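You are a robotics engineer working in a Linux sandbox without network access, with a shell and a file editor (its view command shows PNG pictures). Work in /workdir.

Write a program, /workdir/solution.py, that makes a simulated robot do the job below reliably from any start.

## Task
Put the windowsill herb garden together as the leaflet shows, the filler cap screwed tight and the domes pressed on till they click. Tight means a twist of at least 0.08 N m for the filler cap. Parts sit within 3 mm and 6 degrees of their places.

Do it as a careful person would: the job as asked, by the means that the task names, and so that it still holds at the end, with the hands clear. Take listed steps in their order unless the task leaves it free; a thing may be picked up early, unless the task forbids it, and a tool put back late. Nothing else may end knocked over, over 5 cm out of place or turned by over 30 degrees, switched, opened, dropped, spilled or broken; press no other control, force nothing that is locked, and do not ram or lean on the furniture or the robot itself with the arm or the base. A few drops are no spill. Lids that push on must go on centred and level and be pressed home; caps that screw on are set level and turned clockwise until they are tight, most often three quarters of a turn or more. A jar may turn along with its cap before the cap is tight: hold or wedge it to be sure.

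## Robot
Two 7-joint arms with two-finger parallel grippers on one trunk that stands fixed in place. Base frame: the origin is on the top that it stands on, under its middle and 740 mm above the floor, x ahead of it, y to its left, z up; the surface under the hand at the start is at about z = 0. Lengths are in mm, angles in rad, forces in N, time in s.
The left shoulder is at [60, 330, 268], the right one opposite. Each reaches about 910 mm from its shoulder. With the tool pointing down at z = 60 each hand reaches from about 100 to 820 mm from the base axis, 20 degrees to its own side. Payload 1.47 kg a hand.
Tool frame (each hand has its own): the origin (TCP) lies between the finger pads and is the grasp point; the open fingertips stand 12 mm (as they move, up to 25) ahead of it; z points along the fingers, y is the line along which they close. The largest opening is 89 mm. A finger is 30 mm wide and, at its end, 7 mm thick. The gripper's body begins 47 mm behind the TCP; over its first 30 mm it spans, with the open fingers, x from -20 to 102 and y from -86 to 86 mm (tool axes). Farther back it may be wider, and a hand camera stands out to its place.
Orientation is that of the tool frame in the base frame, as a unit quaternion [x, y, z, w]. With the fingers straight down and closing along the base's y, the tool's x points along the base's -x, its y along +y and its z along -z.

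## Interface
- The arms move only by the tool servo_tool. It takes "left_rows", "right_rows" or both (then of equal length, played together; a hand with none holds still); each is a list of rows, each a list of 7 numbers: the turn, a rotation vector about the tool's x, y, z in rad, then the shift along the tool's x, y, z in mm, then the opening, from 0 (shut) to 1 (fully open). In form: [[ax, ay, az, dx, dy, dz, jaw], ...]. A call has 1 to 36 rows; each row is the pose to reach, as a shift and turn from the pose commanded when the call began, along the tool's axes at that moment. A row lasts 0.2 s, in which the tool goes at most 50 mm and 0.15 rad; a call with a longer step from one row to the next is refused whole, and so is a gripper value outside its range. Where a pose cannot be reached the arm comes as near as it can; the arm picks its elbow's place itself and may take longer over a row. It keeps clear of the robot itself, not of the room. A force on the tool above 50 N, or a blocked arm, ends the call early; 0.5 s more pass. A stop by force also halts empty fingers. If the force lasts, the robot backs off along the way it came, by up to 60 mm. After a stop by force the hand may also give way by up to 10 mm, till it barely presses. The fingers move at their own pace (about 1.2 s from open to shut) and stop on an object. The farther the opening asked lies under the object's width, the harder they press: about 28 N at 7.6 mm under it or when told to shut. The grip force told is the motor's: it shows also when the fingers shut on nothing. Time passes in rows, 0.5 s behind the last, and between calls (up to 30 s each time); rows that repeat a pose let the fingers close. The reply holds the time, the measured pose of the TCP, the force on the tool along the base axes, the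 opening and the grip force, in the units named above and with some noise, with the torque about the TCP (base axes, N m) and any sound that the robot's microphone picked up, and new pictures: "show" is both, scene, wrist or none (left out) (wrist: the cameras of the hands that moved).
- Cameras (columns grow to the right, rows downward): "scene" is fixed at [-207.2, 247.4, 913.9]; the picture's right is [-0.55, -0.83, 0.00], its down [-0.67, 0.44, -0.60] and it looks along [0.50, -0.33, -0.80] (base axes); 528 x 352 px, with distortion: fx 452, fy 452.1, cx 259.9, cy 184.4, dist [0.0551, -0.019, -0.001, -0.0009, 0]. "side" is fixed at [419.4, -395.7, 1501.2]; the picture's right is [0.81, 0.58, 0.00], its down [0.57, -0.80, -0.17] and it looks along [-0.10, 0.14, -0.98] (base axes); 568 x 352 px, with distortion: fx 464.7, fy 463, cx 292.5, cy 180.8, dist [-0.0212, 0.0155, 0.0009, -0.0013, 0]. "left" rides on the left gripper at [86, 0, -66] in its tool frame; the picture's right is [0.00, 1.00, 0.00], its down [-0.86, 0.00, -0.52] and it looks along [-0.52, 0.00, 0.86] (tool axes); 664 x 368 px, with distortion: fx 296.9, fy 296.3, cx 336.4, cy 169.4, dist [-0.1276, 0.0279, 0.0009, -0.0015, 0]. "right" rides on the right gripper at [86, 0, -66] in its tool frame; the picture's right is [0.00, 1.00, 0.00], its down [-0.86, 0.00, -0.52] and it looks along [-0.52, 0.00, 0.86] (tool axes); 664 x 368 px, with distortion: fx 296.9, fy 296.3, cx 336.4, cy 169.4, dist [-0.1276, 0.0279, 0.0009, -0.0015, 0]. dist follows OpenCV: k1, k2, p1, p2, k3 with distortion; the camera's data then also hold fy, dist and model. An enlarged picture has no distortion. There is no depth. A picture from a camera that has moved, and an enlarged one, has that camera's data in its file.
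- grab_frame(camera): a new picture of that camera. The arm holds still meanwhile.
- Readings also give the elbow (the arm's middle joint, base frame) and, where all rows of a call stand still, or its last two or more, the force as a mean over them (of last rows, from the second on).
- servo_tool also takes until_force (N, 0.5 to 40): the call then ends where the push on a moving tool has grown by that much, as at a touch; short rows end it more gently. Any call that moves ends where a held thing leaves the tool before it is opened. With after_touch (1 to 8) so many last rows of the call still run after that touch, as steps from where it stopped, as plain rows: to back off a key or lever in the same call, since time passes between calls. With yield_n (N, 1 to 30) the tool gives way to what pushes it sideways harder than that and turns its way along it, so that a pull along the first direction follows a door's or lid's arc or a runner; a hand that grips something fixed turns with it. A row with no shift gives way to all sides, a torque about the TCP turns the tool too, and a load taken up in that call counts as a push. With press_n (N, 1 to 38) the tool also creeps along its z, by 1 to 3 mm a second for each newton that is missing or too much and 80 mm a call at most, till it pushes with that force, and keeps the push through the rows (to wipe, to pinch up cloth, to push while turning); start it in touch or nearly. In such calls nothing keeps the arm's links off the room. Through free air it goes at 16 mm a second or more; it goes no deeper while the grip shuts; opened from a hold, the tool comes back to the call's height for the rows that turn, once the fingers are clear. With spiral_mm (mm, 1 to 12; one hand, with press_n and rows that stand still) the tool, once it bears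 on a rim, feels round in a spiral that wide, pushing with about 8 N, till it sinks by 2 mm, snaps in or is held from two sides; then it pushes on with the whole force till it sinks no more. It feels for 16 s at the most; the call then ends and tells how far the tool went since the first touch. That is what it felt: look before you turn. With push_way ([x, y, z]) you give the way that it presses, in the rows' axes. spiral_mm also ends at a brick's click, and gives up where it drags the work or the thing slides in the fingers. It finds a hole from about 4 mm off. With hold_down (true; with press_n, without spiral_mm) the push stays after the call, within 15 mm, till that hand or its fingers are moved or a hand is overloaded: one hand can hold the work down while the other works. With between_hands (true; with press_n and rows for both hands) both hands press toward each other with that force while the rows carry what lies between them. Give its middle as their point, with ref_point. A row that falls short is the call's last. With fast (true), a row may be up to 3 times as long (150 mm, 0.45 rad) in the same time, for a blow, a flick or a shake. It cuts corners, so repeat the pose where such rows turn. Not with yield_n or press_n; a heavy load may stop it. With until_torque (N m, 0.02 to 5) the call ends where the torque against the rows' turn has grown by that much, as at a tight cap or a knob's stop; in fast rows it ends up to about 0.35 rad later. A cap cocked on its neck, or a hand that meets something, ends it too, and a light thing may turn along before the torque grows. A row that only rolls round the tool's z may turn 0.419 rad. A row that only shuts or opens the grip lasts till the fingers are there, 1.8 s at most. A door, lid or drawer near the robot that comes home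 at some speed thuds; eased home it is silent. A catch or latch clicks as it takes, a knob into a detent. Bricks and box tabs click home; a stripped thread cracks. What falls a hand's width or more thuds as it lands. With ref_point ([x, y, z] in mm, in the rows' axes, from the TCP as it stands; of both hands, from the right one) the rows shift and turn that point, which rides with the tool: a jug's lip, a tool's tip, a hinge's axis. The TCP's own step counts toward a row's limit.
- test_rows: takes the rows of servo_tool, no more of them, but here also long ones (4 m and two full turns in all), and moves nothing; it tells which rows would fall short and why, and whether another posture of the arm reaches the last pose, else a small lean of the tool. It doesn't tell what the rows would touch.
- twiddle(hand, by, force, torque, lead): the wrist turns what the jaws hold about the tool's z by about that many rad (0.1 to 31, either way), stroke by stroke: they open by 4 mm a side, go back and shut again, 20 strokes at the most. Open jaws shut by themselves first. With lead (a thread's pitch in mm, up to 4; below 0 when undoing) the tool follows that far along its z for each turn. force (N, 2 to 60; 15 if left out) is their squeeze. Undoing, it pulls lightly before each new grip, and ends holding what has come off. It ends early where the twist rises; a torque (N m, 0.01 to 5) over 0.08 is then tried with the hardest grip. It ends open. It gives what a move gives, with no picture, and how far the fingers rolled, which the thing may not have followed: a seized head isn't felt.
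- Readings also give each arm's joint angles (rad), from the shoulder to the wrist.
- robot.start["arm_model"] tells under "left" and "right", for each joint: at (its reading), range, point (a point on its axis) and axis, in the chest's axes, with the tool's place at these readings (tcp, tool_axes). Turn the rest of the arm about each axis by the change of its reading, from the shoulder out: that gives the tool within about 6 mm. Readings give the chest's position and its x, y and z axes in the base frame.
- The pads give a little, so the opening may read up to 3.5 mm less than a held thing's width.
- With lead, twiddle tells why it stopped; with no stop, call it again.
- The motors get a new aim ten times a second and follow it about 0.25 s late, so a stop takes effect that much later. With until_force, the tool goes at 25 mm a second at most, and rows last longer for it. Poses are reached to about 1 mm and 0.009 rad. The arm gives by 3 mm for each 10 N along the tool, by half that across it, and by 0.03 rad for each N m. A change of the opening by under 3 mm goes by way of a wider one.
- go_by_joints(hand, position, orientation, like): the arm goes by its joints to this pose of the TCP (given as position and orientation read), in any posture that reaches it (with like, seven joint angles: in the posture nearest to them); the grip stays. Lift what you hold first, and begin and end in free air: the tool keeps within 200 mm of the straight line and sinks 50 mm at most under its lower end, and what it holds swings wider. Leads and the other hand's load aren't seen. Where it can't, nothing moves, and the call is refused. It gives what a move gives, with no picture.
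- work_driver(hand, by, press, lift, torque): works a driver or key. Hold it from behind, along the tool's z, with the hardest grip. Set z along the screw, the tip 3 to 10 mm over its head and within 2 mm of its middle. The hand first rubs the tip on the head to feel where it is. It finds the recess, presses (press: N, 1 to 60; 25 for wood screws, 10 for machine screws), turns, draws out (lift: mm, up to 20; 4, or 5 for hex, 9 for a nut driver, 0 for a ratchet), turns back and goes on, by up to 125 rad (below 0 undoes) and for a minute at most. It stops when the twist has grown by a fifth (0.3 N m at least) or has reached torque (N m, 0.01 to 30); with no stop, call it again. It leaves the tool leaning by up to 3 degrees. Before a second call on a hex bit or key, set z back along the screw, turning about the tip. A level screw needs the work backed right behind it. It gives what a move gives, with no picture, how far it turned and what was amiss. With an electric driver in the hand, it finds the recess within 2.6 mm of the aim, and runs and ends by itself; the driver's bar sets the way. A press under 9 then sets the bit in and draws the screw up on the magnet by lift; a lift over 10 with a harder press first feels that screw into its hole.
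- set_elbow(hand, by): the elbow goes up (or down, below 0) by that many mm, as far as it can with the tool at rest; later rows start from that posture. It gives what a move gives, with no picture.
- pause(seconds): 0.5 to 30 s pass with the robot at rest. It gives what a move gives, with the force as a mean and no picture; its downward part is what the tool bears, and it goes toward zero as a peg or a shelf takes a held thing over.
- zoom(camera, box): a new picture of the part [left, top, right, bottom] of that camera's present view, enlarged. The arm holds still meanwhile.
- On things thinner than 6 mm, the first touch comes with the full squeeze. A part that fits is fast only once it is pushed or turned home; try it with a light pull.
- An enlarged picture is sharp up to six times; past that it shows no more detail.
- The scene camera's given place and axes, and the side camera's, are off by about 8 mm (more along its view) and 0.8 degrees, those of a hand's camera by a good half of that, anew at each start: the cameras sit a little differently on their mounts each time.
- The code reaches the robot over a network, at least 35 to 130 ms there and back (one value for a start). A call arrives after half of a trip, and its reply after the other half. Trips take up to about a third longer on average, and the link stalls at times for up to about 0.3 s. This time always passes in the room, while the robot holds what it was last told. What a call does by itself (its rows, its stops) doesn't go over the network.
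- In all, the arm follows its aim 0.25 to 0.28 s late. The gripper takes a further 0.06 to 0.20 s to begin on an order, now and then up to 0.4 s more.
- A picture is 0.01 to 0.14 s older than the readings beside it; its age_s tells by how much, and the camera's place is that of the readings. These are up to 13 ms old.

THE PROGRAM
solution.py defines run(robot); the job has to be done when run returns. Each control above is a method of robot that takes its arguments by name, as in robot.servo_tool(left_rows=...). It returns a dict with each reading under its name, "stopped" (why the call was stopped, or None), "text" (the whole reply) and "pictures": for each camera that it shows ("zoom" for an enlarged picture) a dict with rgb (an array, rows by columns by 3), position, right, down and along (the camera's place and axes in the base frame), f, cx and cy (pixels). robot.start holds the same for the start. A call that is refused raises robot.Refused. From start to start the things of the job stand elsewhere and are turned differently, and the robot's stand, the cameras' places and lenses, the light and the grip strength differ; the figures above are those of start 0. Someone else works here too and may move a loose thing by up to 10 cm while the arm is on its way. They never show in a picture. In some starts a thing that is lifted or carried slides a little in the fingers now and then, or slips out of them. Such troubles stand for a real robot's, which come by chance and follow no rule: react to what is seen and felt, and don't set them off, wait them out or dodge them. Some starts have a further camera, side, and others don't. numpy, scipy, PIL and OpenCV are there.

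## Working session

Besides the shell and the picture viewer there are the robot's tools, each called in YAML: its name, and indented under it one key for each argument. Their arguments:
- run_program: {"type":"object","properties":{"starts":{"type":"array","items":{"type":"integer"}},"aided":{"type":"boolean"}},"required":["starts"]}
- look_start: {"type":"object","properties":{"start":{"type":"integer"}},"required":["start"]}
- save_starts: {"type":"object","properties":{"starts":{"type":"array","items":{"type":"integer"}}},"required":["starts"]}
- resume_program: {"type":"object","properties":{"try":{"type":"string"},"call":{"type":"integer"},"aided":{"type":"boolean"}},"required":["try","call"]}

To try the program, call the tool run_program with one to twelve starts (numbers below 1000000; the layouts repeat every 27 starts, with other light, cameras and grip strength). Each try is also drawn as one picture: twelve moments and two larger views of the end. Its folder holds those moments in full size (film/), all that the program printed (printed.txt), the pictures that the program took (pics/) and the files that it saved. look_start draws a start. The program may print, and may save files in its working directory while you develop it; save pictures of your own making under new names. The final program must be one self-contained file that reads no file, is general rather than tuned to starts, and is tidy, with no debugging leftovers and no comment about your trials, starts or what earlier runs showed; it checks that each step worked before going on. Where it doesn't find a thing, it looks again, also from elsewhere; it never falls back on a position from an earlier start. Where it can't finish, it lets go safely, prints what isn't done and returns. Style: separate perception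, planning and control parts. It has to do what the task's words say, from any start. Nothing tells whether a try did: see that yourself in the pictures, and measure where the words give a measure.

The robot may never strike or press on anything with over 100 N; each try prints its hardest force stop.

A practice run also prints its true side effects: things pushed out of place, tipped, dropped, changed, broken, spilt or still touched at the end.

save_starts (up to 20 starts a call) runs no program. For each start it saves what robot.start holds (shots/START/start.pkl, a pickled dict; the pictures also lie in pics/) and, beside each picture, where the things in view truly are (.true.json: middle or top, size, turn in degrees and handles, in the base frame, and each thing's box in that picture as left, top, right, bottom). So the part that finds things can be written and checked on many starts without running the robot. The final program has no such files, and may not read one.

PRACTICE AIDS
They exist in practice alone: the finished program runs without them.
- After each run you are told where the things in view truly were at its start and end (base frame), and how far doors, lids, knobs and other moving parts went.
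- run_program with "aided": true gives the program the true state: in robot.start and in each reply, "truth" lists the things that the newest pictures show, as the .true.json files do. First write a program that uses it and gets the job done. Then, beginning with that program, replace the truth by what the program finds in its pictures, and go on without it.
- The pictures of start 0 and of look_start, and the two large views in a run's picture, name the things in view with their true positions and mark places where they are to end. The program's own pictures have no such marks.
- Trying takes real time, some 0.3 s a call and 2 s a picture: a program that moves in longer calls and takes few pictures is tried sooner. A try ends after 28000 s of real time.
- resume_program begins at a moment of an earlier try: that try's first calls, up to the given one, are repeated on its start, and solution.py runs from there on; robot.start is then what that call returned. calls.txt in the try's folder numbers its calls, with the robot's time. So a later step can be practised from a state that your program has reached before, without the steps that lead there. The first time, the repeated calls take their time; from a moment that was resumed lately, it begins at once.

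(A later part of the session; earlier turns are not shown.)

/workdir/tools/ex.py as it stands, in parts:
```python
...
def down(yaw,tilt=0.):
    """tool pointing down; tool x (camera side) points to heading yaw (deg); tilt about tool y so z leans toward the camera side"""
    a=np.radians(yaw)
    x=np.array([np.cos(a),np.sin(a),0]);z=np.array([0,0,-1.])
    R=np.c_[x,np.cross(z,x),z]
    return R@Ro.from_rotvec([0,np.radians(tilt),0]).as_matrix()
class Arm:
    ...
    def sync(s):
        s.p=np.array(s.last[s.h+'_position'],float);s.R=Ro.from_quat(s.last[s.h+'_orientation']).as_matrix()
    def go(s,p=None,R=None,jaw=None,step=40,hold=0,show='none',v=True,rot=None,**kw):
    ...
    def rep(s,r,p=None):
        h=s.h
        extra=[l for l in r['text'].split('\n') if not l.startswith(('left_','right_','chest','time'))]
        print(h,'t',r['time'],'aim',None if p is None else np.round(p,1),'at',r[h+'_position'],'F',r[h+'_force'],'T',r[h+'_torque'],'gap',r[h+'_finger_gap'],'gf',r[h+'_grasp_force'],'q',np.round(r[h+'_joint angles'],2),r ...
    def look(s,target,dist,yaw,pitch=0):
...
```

View /workdir/tmp/a.png

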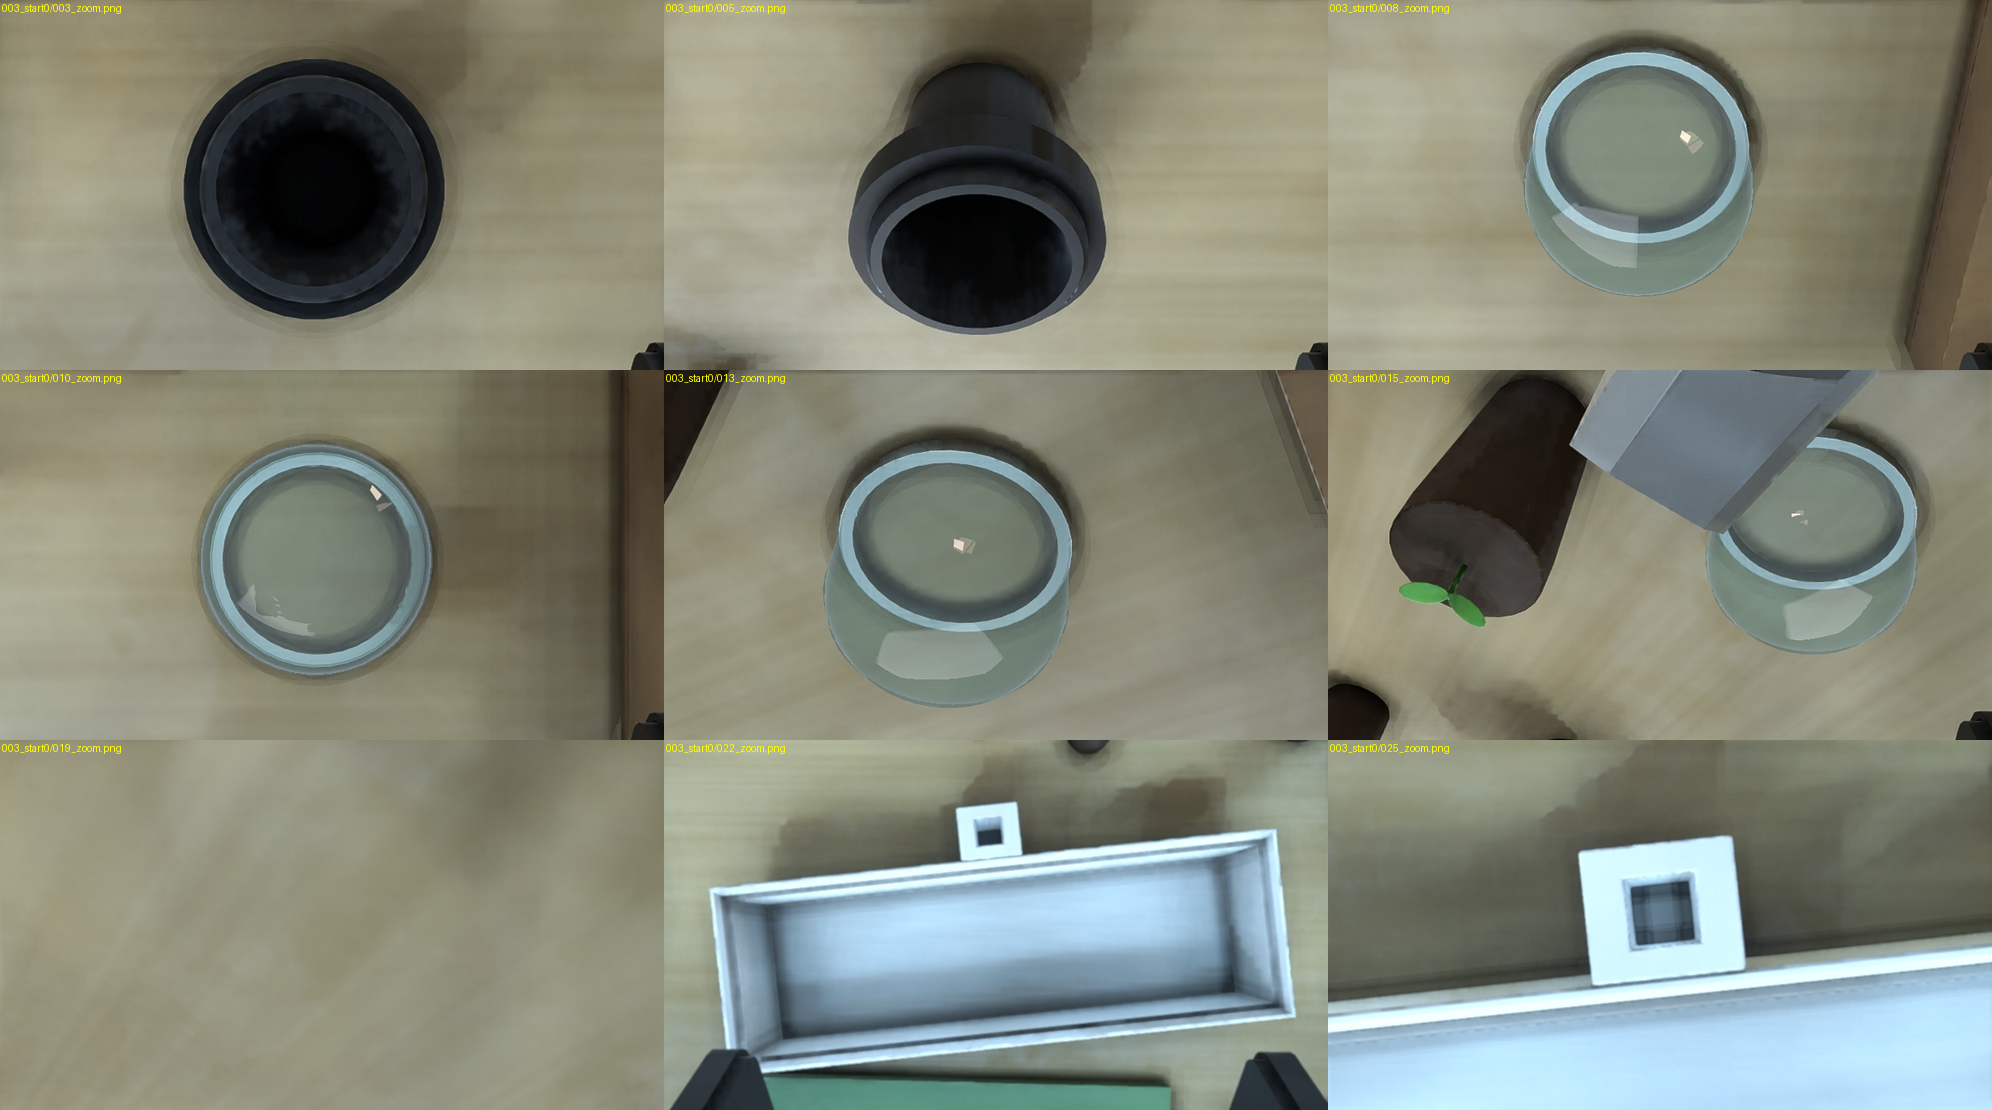

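View /workdir/tmp/b.png

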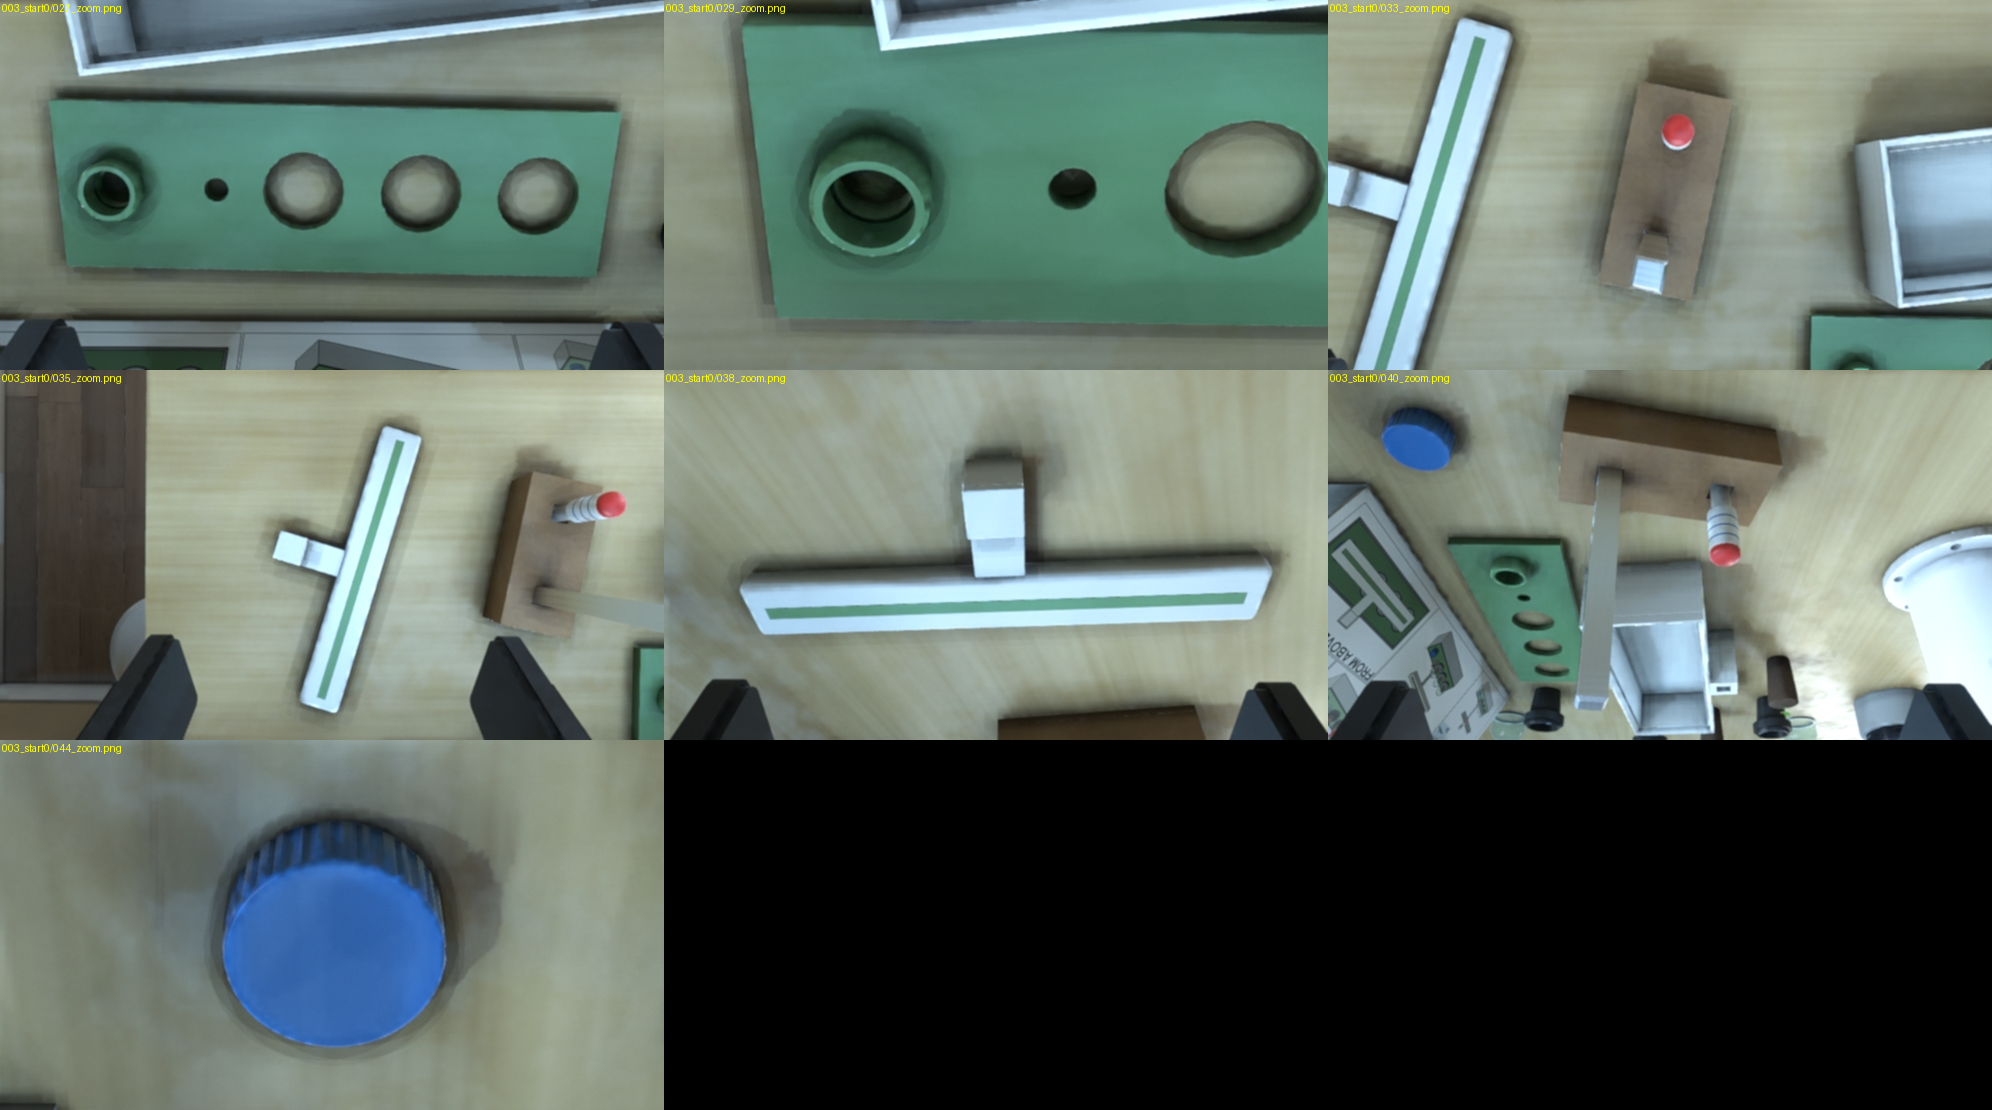

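```bash
cd /workdir; cat >> tools/ex.py <<'E'
SH={'left':np.array([60,330,268.]),'right':np.array([60,-330,268.])}
SG={'left':np.array([-1,1,-1,1,-1,1,-1.]),'right':np.ones(7)}
LO=np.array([-3.054,-2.024,-3.054,-.052,-3.054,-1.658,-3.054]);HI=np.array([3.054,2.059,3.054,3.159,3.054,3.106,3.054])
def Rz(a):
    a=np.asarray(a,float);c,s=np.cos(a),np.sin(a);M=np.zeros(a.shape+(3,3));M[...,0,0]=c;M[...,0,1]=-s;M[...,1,0]=s;M[...,1,1]=c;M[...,2,2]=1;return M
def Ry(a):
    a=np.asarray(a,float);c,s=np.cos(a),np.sin(a);M=np.zeros(a.shape+(3,3));M[...,0,0]=c;M[...,0,2]=s;M[...,2,0]=-s;M[...,2,2]=c;M[...,1,1]=1;return M
A_=np.array([52.5,0,293]);B_=np.array([-77.5,0,342.5]);C_=np.array([-76,0,246.8])
def fk(h,q):
    q=np.asarray(q)*SG[h]
    R3=Rz(q[...,0])@Ry(q[...,1])@Rz(q[...,2]);R4=R3@Ry(q[...,3]);R6=R4@Rz(q[...,4])@Ry(q[...,5])
    E=SH[h]+R3@A_;W=E+R4@B_
    return W+R6@C_,R6@Rz(q[...,6]+np.pi),E,W
wrap=lambda a:(a+np.pi)%(2*np.pi)-np.pi
def ik(h,p,R,q7=np.linspace(-3,3,61)):
    R6=R@Rz(-q7-np.pi);d=p-R6@C_-SH[h];a,b=np.linalg.norm(A_),np.linalg.norm(B_)
    with np.errstate(invalid='ignore'):
        q4=np.arccos(((d*d).sum(-1)-a*a-b*b)/(2*a*b))+np.arctan2(52.5,293)+np.arctan2(77.5,342.5)
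        d4=Ry(-q4)@A_+B_;d6=np.einsum('nji,nj->ni',R6,d)
        out=[]
        for s in(1,-1):
            q6=wrap(-np.arctan2(d6[:,0],d6[:,2])+s*np.arccos(d4[:,2]/np.hypot(d6[:,0],d6[:,2])))
            d5=np.einsum('nij,nj->ni',Ry(q6),d6);q5=wrap(np.arctan2(d4[:,1],d4[:,0])-np.arctan2(d5[:,1],d5[:,0]))
            R3=R6@Ry(-q6)@Rz(-q5)@Ry(-q4)
            q2=np.arccos(R3[:,2,2].clip(-1,1));q1=np.arctan2(R3[:,1,2],R3[:,0,2]);q3=np.arctan2(R3[:,2,1],-R3[:,2,0])
            out+=[np.c_[q1,q2,q3,q4,q5,q6,q7],np.c_[wrap(q1+np.pi),-q2,wrap(q3+np.pi),q4,q5,q6,q7]]
    Q=np.vstack(out);Q=Q[((Q>LO)&(Q<HI)).all(1)]
    return Q*SG[h]
E
cat > solution.py <<'E'
import sys,os,time
sys.path.insert(0,'/workdir/tools')
from ex import *
np.set_printoptions(precision=2,suppress=True,linewidth=200)
def run(robot):
    L=Arm(robot,'left');Rr=Arm(robot,'right')
    def gj(A,p,R,flip=False,k=0):
        p=np.array(p,float);Q=ik(A.h,p,R)
        _,_,E,W=fk(A.h,Q)
        cost=-E[:,2]/50+np.abs(Q[:,2])+ (np.abs(Q[:,4]) if not flip else -np.abs(Q[:,4])+3*(Q[:,5]>0))
        q=Q[np.argmin(cost)]
        t0=time.time()
        try:
            r=robot.go_by_joints(hand=A.h,position=p.tolist(),orientation=Ro.from_matrix(R).as_quat().tolist(),like=q.tolist())
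        except robot.Refused as e:
            print('REF',p,q,e);return
        A.last=r;A.sync();print('like',q,'real %.1f'%(time.time()-t0),'fk err',fk(A.h,np.array(r[A.h+'_joint angles']))[0]-A.p);A.rep(r,p)
        return r
    gj(L,[300,500,330],down(180))
    gj(Rr,[400,-330,330],down(180))
    gj(Rr,[400,-330,330],down(90))
    gj(Rr,[400,-330,330],down(0))
    gj(Rr,[100,-700,330],down(0))
    gj(Rr,[260,-330,250],down(0))
    Rr.go([260,-330,110])
    Rr.go([230,-330,110]);Rr.go([200,-330,110]);Rr.go([170,-330,110])
    Rr.sync();Rr.go([260,-330,250])
    gj(Rr,[260,-330,250],down(0),True)
    Rr.go([260,-330,110])
    Rr.go([230,-330,110]);Rr.go([200,-330,110]);Rr.go([170,-330,110])
    robot.grab_frame(camera='scene')
    Rr.sync();Rr.go([260,-330,250])
    t0=time.time()
    r=robot.test_rows(right_rows=[[0,0,0,0,0,100,1],[0,0,0,-200,0,200,1]]);print(r['text'],list(r),time.time()-t0)
    gj(Rr,[100,200,250],down(0))
    gj(Rr,[650,-200,100],down(180))
    gj(Rr,[400,-330,330],down(180))
    for j in (.5,0.):
        t0=time.time();Rr.go(jaw=j,show='wrist');print(time.time()-t0)
E
```

```text
(no output)
```

run_program:
  starts: [0]

```text
start 0: the program ran to its end; ended at 49 s after 24 calls; force stops 1, the hardest at 50 N; side effects: none; picture: runs/004_start0/film.png
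truly, at the start (base frame, mm): garden tank middle [307.0, -192.0, 30.0], turned 96.0 degrees; garden deck middle [450.0, -230.0, 10.0], turned -91.0 degrees; plant basket middle [337.0, 69.0, 25.0], turned -50.0 degrees; seedling plug middle [249.0, 40.0, 33.0], turned 153.0 degrees; plant basket middle [474.0, -32.0, 25.0], turned 167.0 degrees; seedling plug middle [183.0, -137.0, 33.0], turned -44.0 degrees; plant basket middle [170.0, -2.0, 25.0], turned -63.0 degrees; seedling plug middle [260.0, 219.0, 33.0], turned 7.0 degrees; water gauge middle [284.0, -465.0, 46.0], turned -102.0 degrees; lamp post middle [353.0, -480.0, 90.0], turned -102.0 degrees; lamp bar middle [324.0, -657.0, 13.0], turned 163.0 degrees; filler cap middle [472.0, -486.0, 8.0], turned 115.0 degrees; dome middle [550.0, 74.0, 18.0], turned -12.0 degrees; dome middle [109.0, 94.0, 18.0], turned -134.0 degrees; dome middle [332.0, 238.0, 18.0], turned -48.0 degrees; post holder middle [318.0, -472.0, 17.0], turned -102.0 degrees
truly, at the end (base frame, mm): garden tank middle [307.0, -192.0, 30.0], turned 96.0 degrees; garden deck middle [450.0, -230.0, 10.0], turned -91.0 degrees; plant basket middle [337.0, 69.0, 25.0], turned -50.0 degrees; seedling plug middle [249.0, 40.0, 33.0], turned 153.0 degrees; plant basket middle [474.0, -32.0, 25.0], turned 167.0 degrees; seedling plug middle [183.0, -137.0, 33.0], turned -44.0 degrees; plant basket middle [170.0, -2.0, 25.0], turned -63.0 degrees; seedling plug middle [260.0, 219.0, 33.0], turned 7.0 degrees; water gauge middle [284.0, -465.0, 46.0], turned -102.0 degrees; lamp post middle [353.0, -480.0, 90.0], turned -102.0 degrees; lamp bar middle [324.0, -657.0, 13.0], turned 163.0 degrees; filler cap middle [472.0, -486.0, 8.0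], turned 115.0 degrees; dome middle [550.0, 74.0, 18.0], turned -12.0 degrees; dome middle [109.0, 94.0, 18.0], turned -134.0 degrees; dome middle [332.0, 238.0, 18.0], turned -48.0 degrees; door panel middle [268.0, 380.0, 72.0], turned -90.0 degrees
t the tool's z of: [1.047, -1.047]"]
right t 38.7 aim [ 170. -330.  110.] at [183.8, -329.3, 108.6] F [-0.3, 0.2, -0.4] T [0.0, 0.02, -0.01] gap 88.8 gf 0.1 q [ 0.83 -0.62 -0.52  2.91  2.74 -0.83 -2.47] None ["right hand out of reach, approached as far as the arm can: row 1 (row 1: the arm would meet the robot's body; short by 13.0 mm and 0.0 rad)", "right joints allow a turn about the tool's z of: [0.0, 0.0]"]
right t 40.4 aim [ 260. -330.  250.] at [261.0, -330.0, 251.2] F [-0.2, -0.5, 0.2] T [-0.01, -0.01, 0.03] gap 88.8 gf 0.0 q [ 1.   -0.59 -0.63  2.4   2.79 -1.25 -2.57] None ["right joints allow a turn about the tool's z of: [5.934, -1.222]"]
right hand would fall short: row 2 (row 2: the arm would meet the robot's body; short by 136.0 mm and 0.0 rad; no clear posture reaches the last pose from here) ['stopped', 'text', 'right hand would fall short', 'pictures'] 0.4712398052215576
REF [100. 200. 250.] [ 1.47  0.19  0.03  1.74 -0.01  1.21  1.5 ] it found no way there; nothing moved
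like [ 0.17  0.58  0.06  1.61 -0.04  0.95 -2.9 ] real 2.8 fk err [-0.41  0.01 -0.66]
right t 43.4 aim [ 650. -200.  100.] at [703.2, -174.9, 270.1] F [-2.0, -0.3, 2.3] T [-0.05, 0.07, 0.0] gap 89.8 gf 1.6 q [ 0.46  0.25 -0.14  1.98  1.06  0.02 -2.35] stopped (right hand): the force on the tool passed its limit at 50 N (the readings are from after the stop); the commanded pose is now the measured one ['stops so far: 1, the hardest at 50 N', 'stopped (right hand): the force on the tool passed its limit at 50 N (the readings are from after the stop); the commanded pose is now the measured one']
like [ 0.38 -0.5  -0.29  2.19 -0.14  1.43 -3.  ] real 2.4 fk err [-0.18  0.09  0.79]
right t 45.7 aim [ 400. -330.  330.] at [399.9, -330.4, 329.6] F [0.1, 0.7, -0.3] T [0.03, 0.02, -0.01] gap 88.7 gf 0.0 q [ 0.39 -0.5  -0.3   2.2  -0.14  1.43 -3.  ] None ['stops so far: 1, the hardest at 50 N']
right t 47.1 aim [ 399.9 -330.4  329.6] at [399.9, -330.2, 329.6] F [-1.0, 0.3, 0.7] T [0.03, -0.02, -0.02] gap 44.1 gf 0.0 q [ 0.39 -0.5  -0.3   2.2  -0.14  1.43 -3.  ] None ["right joints allow a turn about the tool's z of: [6.283, -1.222]", 'stops so far: 1, the hardest at 50 N']
2.9784398078918457
right t 48.9 aim [ 399.9 -330.4  329.6] at [399.9, -330.1, 329.5] F [-0.4, 0.0, 0.1] T [0.0, 0.01, 0.02] gap 0.0 gf 22.0 q [ 0.39 -0.5  -0.3   2.2  -0.14  1.43 -3.  ] None ["right joints allow a turn about the tool's z of: [6.283, -1.222]", 'stops so far: 1, the hardest at 50 N']
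2.645494222640991
```

```bash
cd /workdir; sed -e 's/F \[.*gf [0-9.]*//' -e 's/right joints allow a turn about the tool.s z of//' runs/004_start0/printed.txt | head -32 | cut -c1-330
```

```text
like [-0.67 -0.63  0.04  2.31  0.02  1.47  2.5 ] real 5.4 fk err [ 0.39 -0.55  0.25]
left t 6.4 aim [300. 500. 330.] at [299.9, 500.7, 330.1]  q [-0.67 -0.63  0.04  2.31  0.02  1.47  2.5 ] None []
like [ 0.38 -0.5  -0.29  2.19 -0.14  1.43 -3.  ] real 7.4 fk err [ 0.31 -0.24 -0.01]
right t 13.6 aim [ 400. -330.  330.] at [400.0, -330.0, 330.0]  q [ 0.39 -0.5  -0.3   2.19 -0.14  1.43 -3.  ] None []
like [-0.08 -0.47  0.06  2.2   0.03  1.42 -1.6 ] real 3.0 fk err [-0.17 -0.11 -0.5 ]
right t 15.9 aim [ 400. -330.  330.] at [399.7, -330.0, 329.8]  q [-0.06 -0.48  0.05  2.2   0.02  1.41 -1.59] None []
like [ 0.   -0.47  0.    2.2   0.    1.42  0.  ] real 2.3 fk err [-0.13 -0.22 -0.08]
right t 18.5 aim [ 400. -330.  330.] at [399.9, -329.8, 329.7]  q [-0.   -0.47  0.    2.2   0.    1.42 -0.  ] None []
like [-1.59 -0.36  0.11  2.11  0.04  1.4  -1.5 ] real 2.3 fk err [-0.43  0.25 -0.42]
right t 21.1 aim [ 100. -700.  330.] at [99.5, -700.1, 329.5]  q [-1.52 -0.36  0.04  2.11  0.02  1.4  -1.48] None []
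like [ 0.   -1.04  0.    2.73  0.    1.45  0.  ] real 3.3 fk err [0.15 0.17 0.29]
right t 23.6 aim [ 260. -330.  250.] at [259.4, -329.7, 249.9]  q [ 0.   -1.04  0.    2.73  0.    1.45 -0.  ] None []
right t 25.0 aim [ 260. -330.  110.] at [261.3, -330.1, 110.5]  q [-0.   -0.91  0.    3.09  0.    0.97 -0.  ] None [": [3.142, -4.014]"]
right t 26.0 aim [ 230. -330.  110.] at [232.3, -330.2, 110.1]  q [ 0.2  -1.18 -0.3   3.16 -0.3   1.15  0.2 ] None [": [2.793, -2.793]"]
right t 27.0 aim [ 200. -330.  110.] at [201.4, -330.5, 110.3]  q [ 0.72 -1.85 -0.89  3.16 -0.88  1.83  0.74] None [": [1.047, -1.047]"]
right t 27.8 aim [ 170. -330.  110.] at [190.7, -330.9, 111.4]  q [ 0.82 -2.02 -0.91  3.16 -0.9   2.01  0.83] None ['right hand out of reach, approached as far as the arm can: row 1 (row 1: joint 2, 4 at its end (1 is at the shoulder); short by 20.0 mm and 0.0 rad)', ": [0.873, -0.873]"]
right t 29.2 aim [ 260. -330.  250.] at [260.1, -329.3, 248.8]  q [ 1.18 -1.44 -0.63  2.66 -0.64  1.83  0.89] None [": [3.665, -4.712]"]
like [ 0.29 -0.43 -0.2   2.38  3.05 -1.18 -3.  ] real 5.5 fk err [0.27 0.02 0.08]
right t 35.0 aim [ 260. -330.  250.] at [260.1, -330.4, 249.9]  q [ 0.35 -0.43 -0.24  2.38  3.03 -1.18 -2.97] None []
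right t 36.4 aim [ 260. -330.  110.] at [258.9, -328.1, 108.7]  q [ 0.81 -0.26 -0.67  2.64  2.9  -0.73 -2.8 ] None [": [5.934, -1.396]"]
right t 37.1 aim [ 230. -330.  110.] at [229.4, -328.2, 107.7]  q [ 0.85 -0.41 -0.64  2.75  2.79 -0.76 -2.63] None [": [2.618, -1.571]"]
right t 38.0 aim [ 200. -330.  110.] at [199.4, -327.9, 108.6]  q [ 0.85 -0.55 -0.57  2.86  2.74 -0.81 -2.5 ] None [": [1.047, -1.047]"]
right t 38.7 aim [ 170. -330.  110.] at [183.8, -329.3, 108.6]  q [ 0.83 -0.62 -0.52  2.91  2.74 -0.83 -2.47] None ["right hand out of reach, approached as far as the arm can: row 1 (row 1: the arm would meet the robot's body; short by 13.0 mm and 0.0 rad)", ": [0.0, 0.0]"]
right t 40.4 aim [ 260. -330.  250.] at [261.0, -330.0, 251.2]  q [ 1.   -0.59 -0.63  2.4   2.79 -1.25 -2.57] None [": [5.934, -1.222]"]
right hand would fall short: row 2 (row 2: the arm would meet the robot's body; short by 136.0 mm and 0.0 rad; no clear posture reaches the last pose from here) ['stopped', 'text', 'right hand would fall short', 'pictures'] 0.4712398052215576
REF [100. 200. 250.] [ 1.47  0.19  0.03  1.74 -0.01  1.21  1.5 ] it found no way there; nothing moved
like [ 0.17  0.58  0.06  1.61 -0.04  0.95 -2.9 ] real 2.8 fk err [-0.41  0.01 -0.66]
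right t 43.4 aim [ 650. -200.  100.] at [703.2, -174.9, 270.1]  q [ 0.46  0.25 -0.14  1.98  1.06  0.02 -2.35] stopped (right hand): the force on the tool passed its limit at 50 N (the readings are from after the stop); the commanded pose is now the measured one ['stops so far: 1, the hardest at 50 N', 'stopped (right hand): the 
like [ 0.38 -0.5  -0.29  2.19 -0.14  1.43 -3.  ] real 2.4 fk err [-0.18  0.09  0.79]
right t 45.7 aim [ 400. -330.  330.] at [399.9, -330.4, 329.6]  q [ 0.39 -0.5  -0.3   2.2  -0.14  1.43 -3.  ] None ['stops so far: 1, the hardest at 50 N']
right t 47.1 aim [ 399.9 -330.4  329.6] at [399.9, -330.2, 329.6]  q [ 0.39 -0.5  -0.3   2.2  -0.14  1.43 -3.  ] None [": [6.283, -1.222]", 'stops so far: 1, the hardest at 50 N']
2.9784398078918457
```

View /workdir/runs/004_start0/film.png

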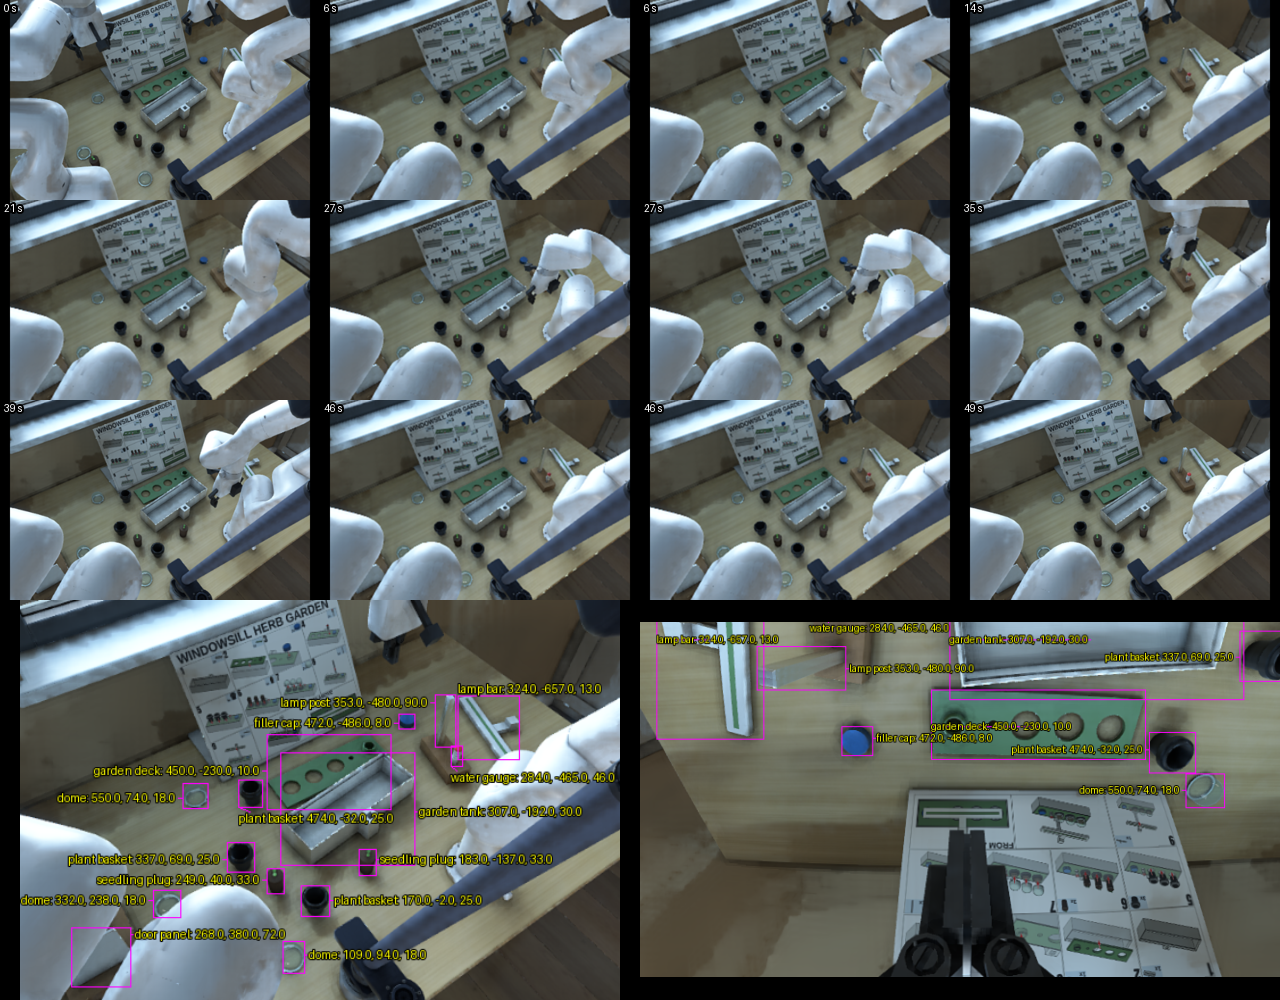

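```bash
cd /workdir
cat > tools/meas.py <<'E'
import json,numpy as np,cv2
from scipy.spatial.transform import Rotation as Ro
from scipy.optimize import least_squares
from scipy.ndimage import map_coordinates
class Pic:
    def __init__(s,path,hand):
        d=json.load(open(path+'.json'));s.d=d;s.hand=hand;s.name=path
        s.rgb=cv2.imread(path+'.png')[...,::-1].copy();s.sm=cv2.GaussianBlur(s.rgb.astype(np.float32),(0,0),.7)
        s.c=np.array(d['position']);U,_,V=np.linalg.svd(np.array([d['right'],d['down'],d['along']]).T);s.R=U@V
        s.dist=d.get('dist',[0]*5)
    def proj(s,X,P):
        h=s.hand
        m=np.array([P.get(h+k,0) for k in('rx','ry','rz','tx','ty','tz','f')])
        Y=((X-s.c)@s.R-m[3:6])@Ro.from_rotvec(m[:3]*.01).as_matrix()
        x,y=Y[:,0]/Y[:,2],Y[:,1]/Y[:,2];k1,k2,p1,p2,_=s.dist;r2=x*x+y*y;g=1+k1*r2+k2*r2*r2
        x,y=x*g+2*p1*x*y+p2*(r2+2*x*x),y*g+p1*(r2+2*y*y)+2*p2*x*y
        k=1+m[6]*.01
        return np.c_[k*s.d['f']*x+s.d['cx'],k*s.d.get('fy',s.d['f'])*y+s.d['cy']]
def seg(a,b,n=20):
    a,b=np.array(a,float),np.array(b,float);t=np.linspace(.08,.92,n)[:,None]
    return np.c_[a+(b-a)*t,np.tile((b-a)/np.linalg.norm(b-a),(n,1))]
def rect(x,y,z,w,h,n=16):
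    c=[(x-w/2,y-h/2,z),(x+w/2,y-h/2,z),(x+w/2,y+h/2,z),(x-w/2,y+h/2,z)]
    return np.vstack([seg(c[i],c[(i+1)%4],n) for i in range(4)])
def circ(x,y,z,r,n=40,a0=0,a1=360):
    a=np.radians(np.linspace(a0,a1,n,endpoint=False));return np.c_[x+r*np.cos(a),y+r*np.sin(a),z+0*a,-np.sin(a),np.cos(a),0*a]
def place(E,x,y,yaw):
    R=Ro.from_euler('z',yaw,degrees=True).as_matrix();return np.c_[E[:,:3]@R.T+(x,y,0),E[:,3:]@R.T]
def fit(obs,P,free,prior={},ranges=(12,8,5,3,2,2),verbose=True):
    P=dict(P)
    for rg in ranges:
        M=[]
        for pic,fn in obs:
            E=fn(P);u=pic.proj(E[:,:3],P);t=pic.proj(E[:,:3]+.01*E[:,3:],P)-u;t/=np.linalg.norm(t,axis=1)[:,None];n=np.c_[-t[:,1],t[:,0]]
            ss=np.arange(-rg-1,rg+1.01,.25)
            S=u[:,None]+n[:,None]*ss[None,:,None]
            prof=sum(np.stack([map_coordinates(np.sqrt(pic.sm[...,c]),[S[...,1]+k*t[:,1:],S[...,0]+k*t[:,:1]],order=1,mode='nearest') for c in range(3)],-1) for k in(-1.5,0,1.5))
            g=np.linalg.norm(prof[:,4:]-prof[:,:-4],axis=-1);s2=ss[2:-2];j=(g*np.exp(-.5*(s2/rg/1.2)**2)).argmax(1)
            ok=(j>0)&(j<len(s2)-1)&(u>3).all(1)&(u<np.array(pic.rgb.shape[1::-1])-4).all(1)&(g.max(1)>.5)
            M.append((u+n*s2[j][:,None],n,ok))
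        def res(v):
            Q=dict(P);Q.update(zip(free,v))
            return np.concatenate([((pic.proj(fn(Q)[:,:3],Q)-m)*n).sum(1)[ok] for (pic,fn),(m,n,ok) in zip(obs,M)]+[[(Q[k]-a)/b for k,(a,b) in prior.items()]])
        r=least_squares(res,[P.get(k,0) for k in free],loss='cauchy',f_scale=max(.5,rg/4),max_nfev=15);P.update(zip(free,r.x))
    if verbose:
        C=np.linalg.pinv(r.jac.T@r.jac)
        print('med res %.2f'%np.median(abs(r.fun)),' '.join(f'{k}={P[k]:.2f}({np.sqrt(C[i,i]):.2f})' for i,k in enumerate(free)))
    return P
def draw(obs,P,out,cols=3,sc=1):
    ims={}
    for pic,fn in obs:
        im=ims.setdefault(pic.name,cv2.resize(pic.rgb[:368,:664,::-1],None,fx=sc,fy=sc,interpolation=cv2.INTER_CUBIC))
        for u in (pic.proj(fn(P)[:,:3],P)+.5)*sc-.5:
            if abs(u).max()<5000: cv2.circle(im,tuple(np.round(u*8).astype(int)),8,(255,0,255),-1,cv2.LINE_AA,3)
    L=[cv2.copyMakeBorder(i,0,int(368*sc)+1-i.shape[0],0,int(664*sc)+1-i.shape[1],0) for i in ims.values()]
    while len(L)%cols:L.append(L[0]*0)
    cv2.imwrite(out,np.vstack([np.hstack(L[i:i+cols]) for i in range(0,len(L),cols)]))
E
cat > tmp/m1.py <<'E'
import sys;sys.path.insert(0,'tools')
from meas import *
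D='runs/003_start0/pics/'
R=lambda n:Pic(D+n,'R')
P=dict(tx=321,ty=-190.5,ta=96,tl=300,tw=100,th=60,sy=64,sw=32,sd=28,sz=58,hy=63,hw=16,dx=450,dy=-230,da=-91,dl=291,dw=91,dz=6,h0=15,hs=60,hr=20,gx=60,gr=6,nx=115,nr=16,nz=20,ni=12.5,bx=333,by=-626,ba=163,bz=14,gl=240,gw=8,cx=472,cy=-486,cr=19,cz=16)
tank=lambda P:place(np.vstack([rect(0,0,P['th'],P['tl'],P['tw'],25),rect(0,P['sy'],P['sz'],P['sw'],P['sd'],8)[8:],rect(0,P['hy'],P['sz'],P['hw'],P['hw'],6)]),P['tx'],P['ty'],P['ta'])
deck=lambda P:place(np.vstack([rect(0,0,P['dz'],P['dl'],P['dw'],20)]+[circ(P['h0']-P['hs']*i,0,P['dz'],P['hr'],24) for i in range(3)]+[circ(P['gx'],0,P['dz'],P['gr'],16),circ(P['nx'],0,P['nz'],P['ni'],24)]),P['dx'],P['dy'],P['da'])
bar=lambda P:place(rect(0,0,P['bz'],P['gl'],P['gw'],20),P['bx'],P['by'],P['ba'])
cap=lambda P:place(circ(0,0,P['cz'],P['cr']),P['cx'],P['cy'],0)
P['bx'],P['by']=324+32*np.sin(np.radians(163)),-657-32*np.cos(np.radians(163))
obs=[(R('022_zoom'),tank),(R('025_zoom'),tank),(R('027_zoom'),deck),(R('029_zoom'),deck),(R('027_zoom'),tank),(R('033_zoom'),tank),(R('040_zoom'),deck),(R('040_zoom'),tank),(R('035_zoom'),bar),(R('038_zoom'),bar),(R('033_zoom'),bar),(R('044_zoom'),cap),(R('040_zoom'),cap)]
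draw(obs,P,'tmp/a.png')
E
python3 tmp/m1.py
```

```text
(no output)
```

View /workdir/tmp/a.png

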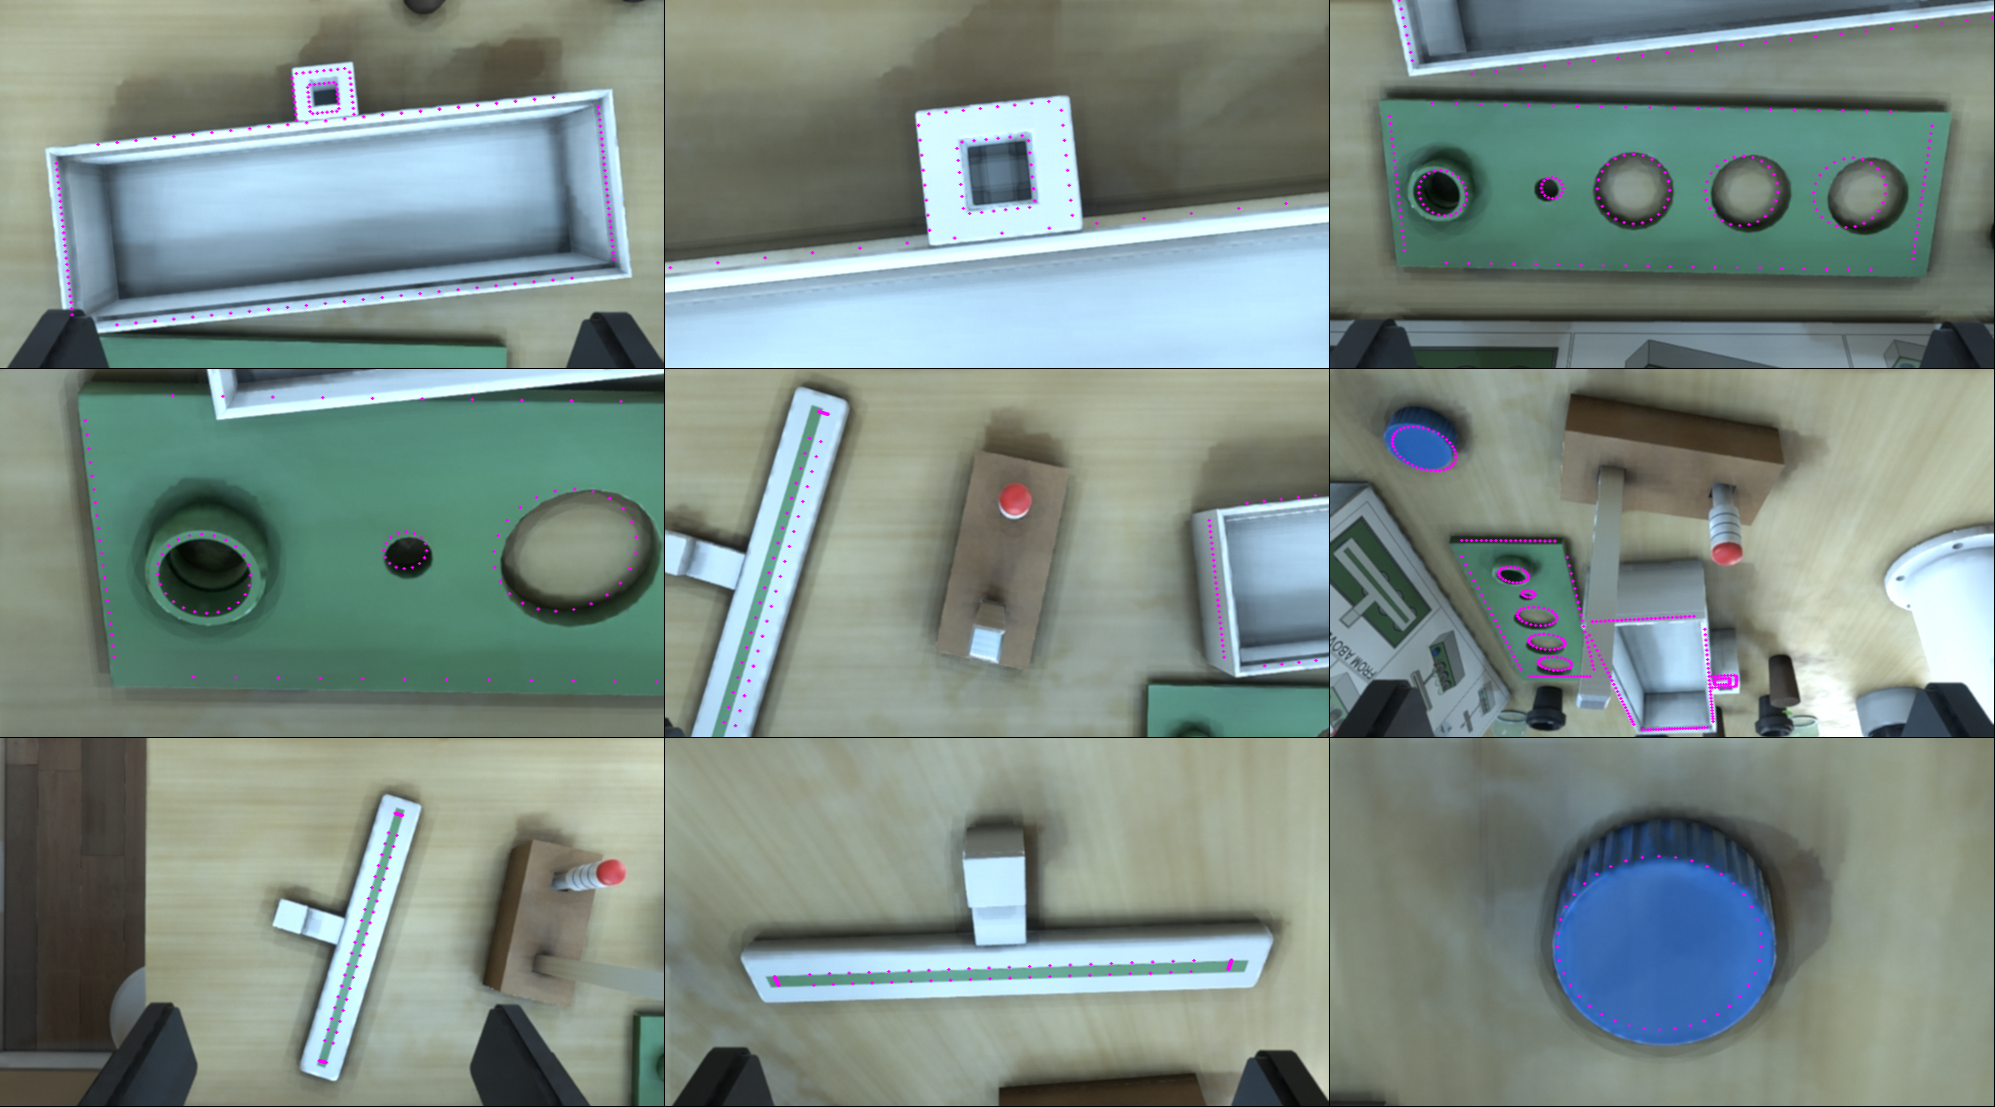

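```bash
cd /workdir; cat >> tmp/m1.py <<'E'
P['Rtz']=9;P['hs']=62
M=['Rrx','Rry','Rrz','Rtx','Rty','Rtz']
pose=['tx','ty','ta','dx','dy','da','bx','by','ba','cx','cy']
P=fit(obs,P,M+pose,prior={k:(P.get(k,0),3) for k in M})
P=fit(obs,P,M+pose+['sy','sw','sd','sz','hy','hw','dz','h0','hs','hr','gx','gr','nx','ni','bz','gl','gw','cr','tl','tw','dl','dw'],ranges=(5,4,3,2,2))
draw(obs,P,'tmp/a.png')
P=fit(obs,P,M+pose+['sy','sw','sd','sz','hy','hw','dz','h0','hs','hr','gx','gr','nx','ni','bz','gl','gw','cr','tl','tw','dl','dw','Rf','th'],ranges=(3,2,2))
E
python3 tmp/m1.py
```

```text
med res 0.45 Rrx=0.24(0.04) Rry=-0.14(0.05) Rrz=-0.41(0.06) Rtx=-0.11(0.26) Rty=-0.68(0.18) Rtz=12.29(0.11) tx=319.93(0.12) ty=-189.37(0.16) ta=96.39(0.05) dx=450.00(0.14) dy=-228.99(0.16) da=-90.80(0.07) bx=331.11(0.14) by=-628.23(0.15) ba=163.17(0.10) cx=470.91(0.19) cy=-485.58(0.15)
med res 0.24 Rrx=-0.02(0.05) Rry=-0.05(0.04) Rrz=-0.56(0.05) Rtx=-0.78(0.20) Rty=-1.28(0.25) Rtz=12.03(0.15) tx=320.05(0.18) ty=-189.64(0.17) ta=96.45(0.03) dx=449.54(0.16) dy=-228.95(0.18) da=-90.89(0.05) bx=331.59(0.14) by=-628.40(0.15) ba=163.23(0.08) cx=471.84(0.17) cy=-485.59(0.22) sy=-93201.30(139.86) sw=2001.41(5363.19) sd=186558.86(279.67) sz=60.26(0.55) hy=64.29(0.12) hw=13.86(0.16) dz=7.96(0.20) h0=16.03(0.15) hs=62.02(0.12) hr=21.05(0.07) gx=62.07(0.15) gr=6.17(0.10) nx=115.18(0.15) ni=11.69(0.10) bz=13.95(0.28) gl=240.17(0.29) gw=7.65(0.16) cr=19.43(0.05) tl=300.27(0.19) tw=100.28(0.13) dl=291.02(0.23) dw=91.11(0.21)
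med res 0.24 Rrx=-0.03(0.06) Rry=0.08(0.07) Rrz=-0.55(0.06) Rtx=-1.18(0.31) Rty=-1.37(0.28) Rtz=12.15(0.61) tx=319.91(0.19) ty=-189.64(0.19) ta=96.46(0.05) dx=449.46(0.17) dy=-228.88(0.19) da=-90.89(0.05) bx=331.55(0.15) by=-628.46(0.16) ba=163.23(0.08) cx=471.98(0.21) cy=-485.67(0.22) sy=-93199.79(0.54) sw=2001.41(0.00) sd=186559.62(0.27) sz=60.36(0.59) hy=64.24(0.11) hw=13.80(0.16) dz=8.04(0.22) h0=16.13(0.15) hs=62.11(0.12) hr=21.09(0.07) gx=62.20(0.16) gr=6.19(0.09) nx=115.40(0.17) ni=11.71(0.10) bz=13.99(0.30) gl=240.54(0.32) gw=7.66(0.16) cr=19.46(0.06) tl=299.87(0.27) tw=100.14(0.14) dl=291.44(0.28) dw=91.23(0.22) Rf=-0.23(0.21) th=60.92(0.41)
```

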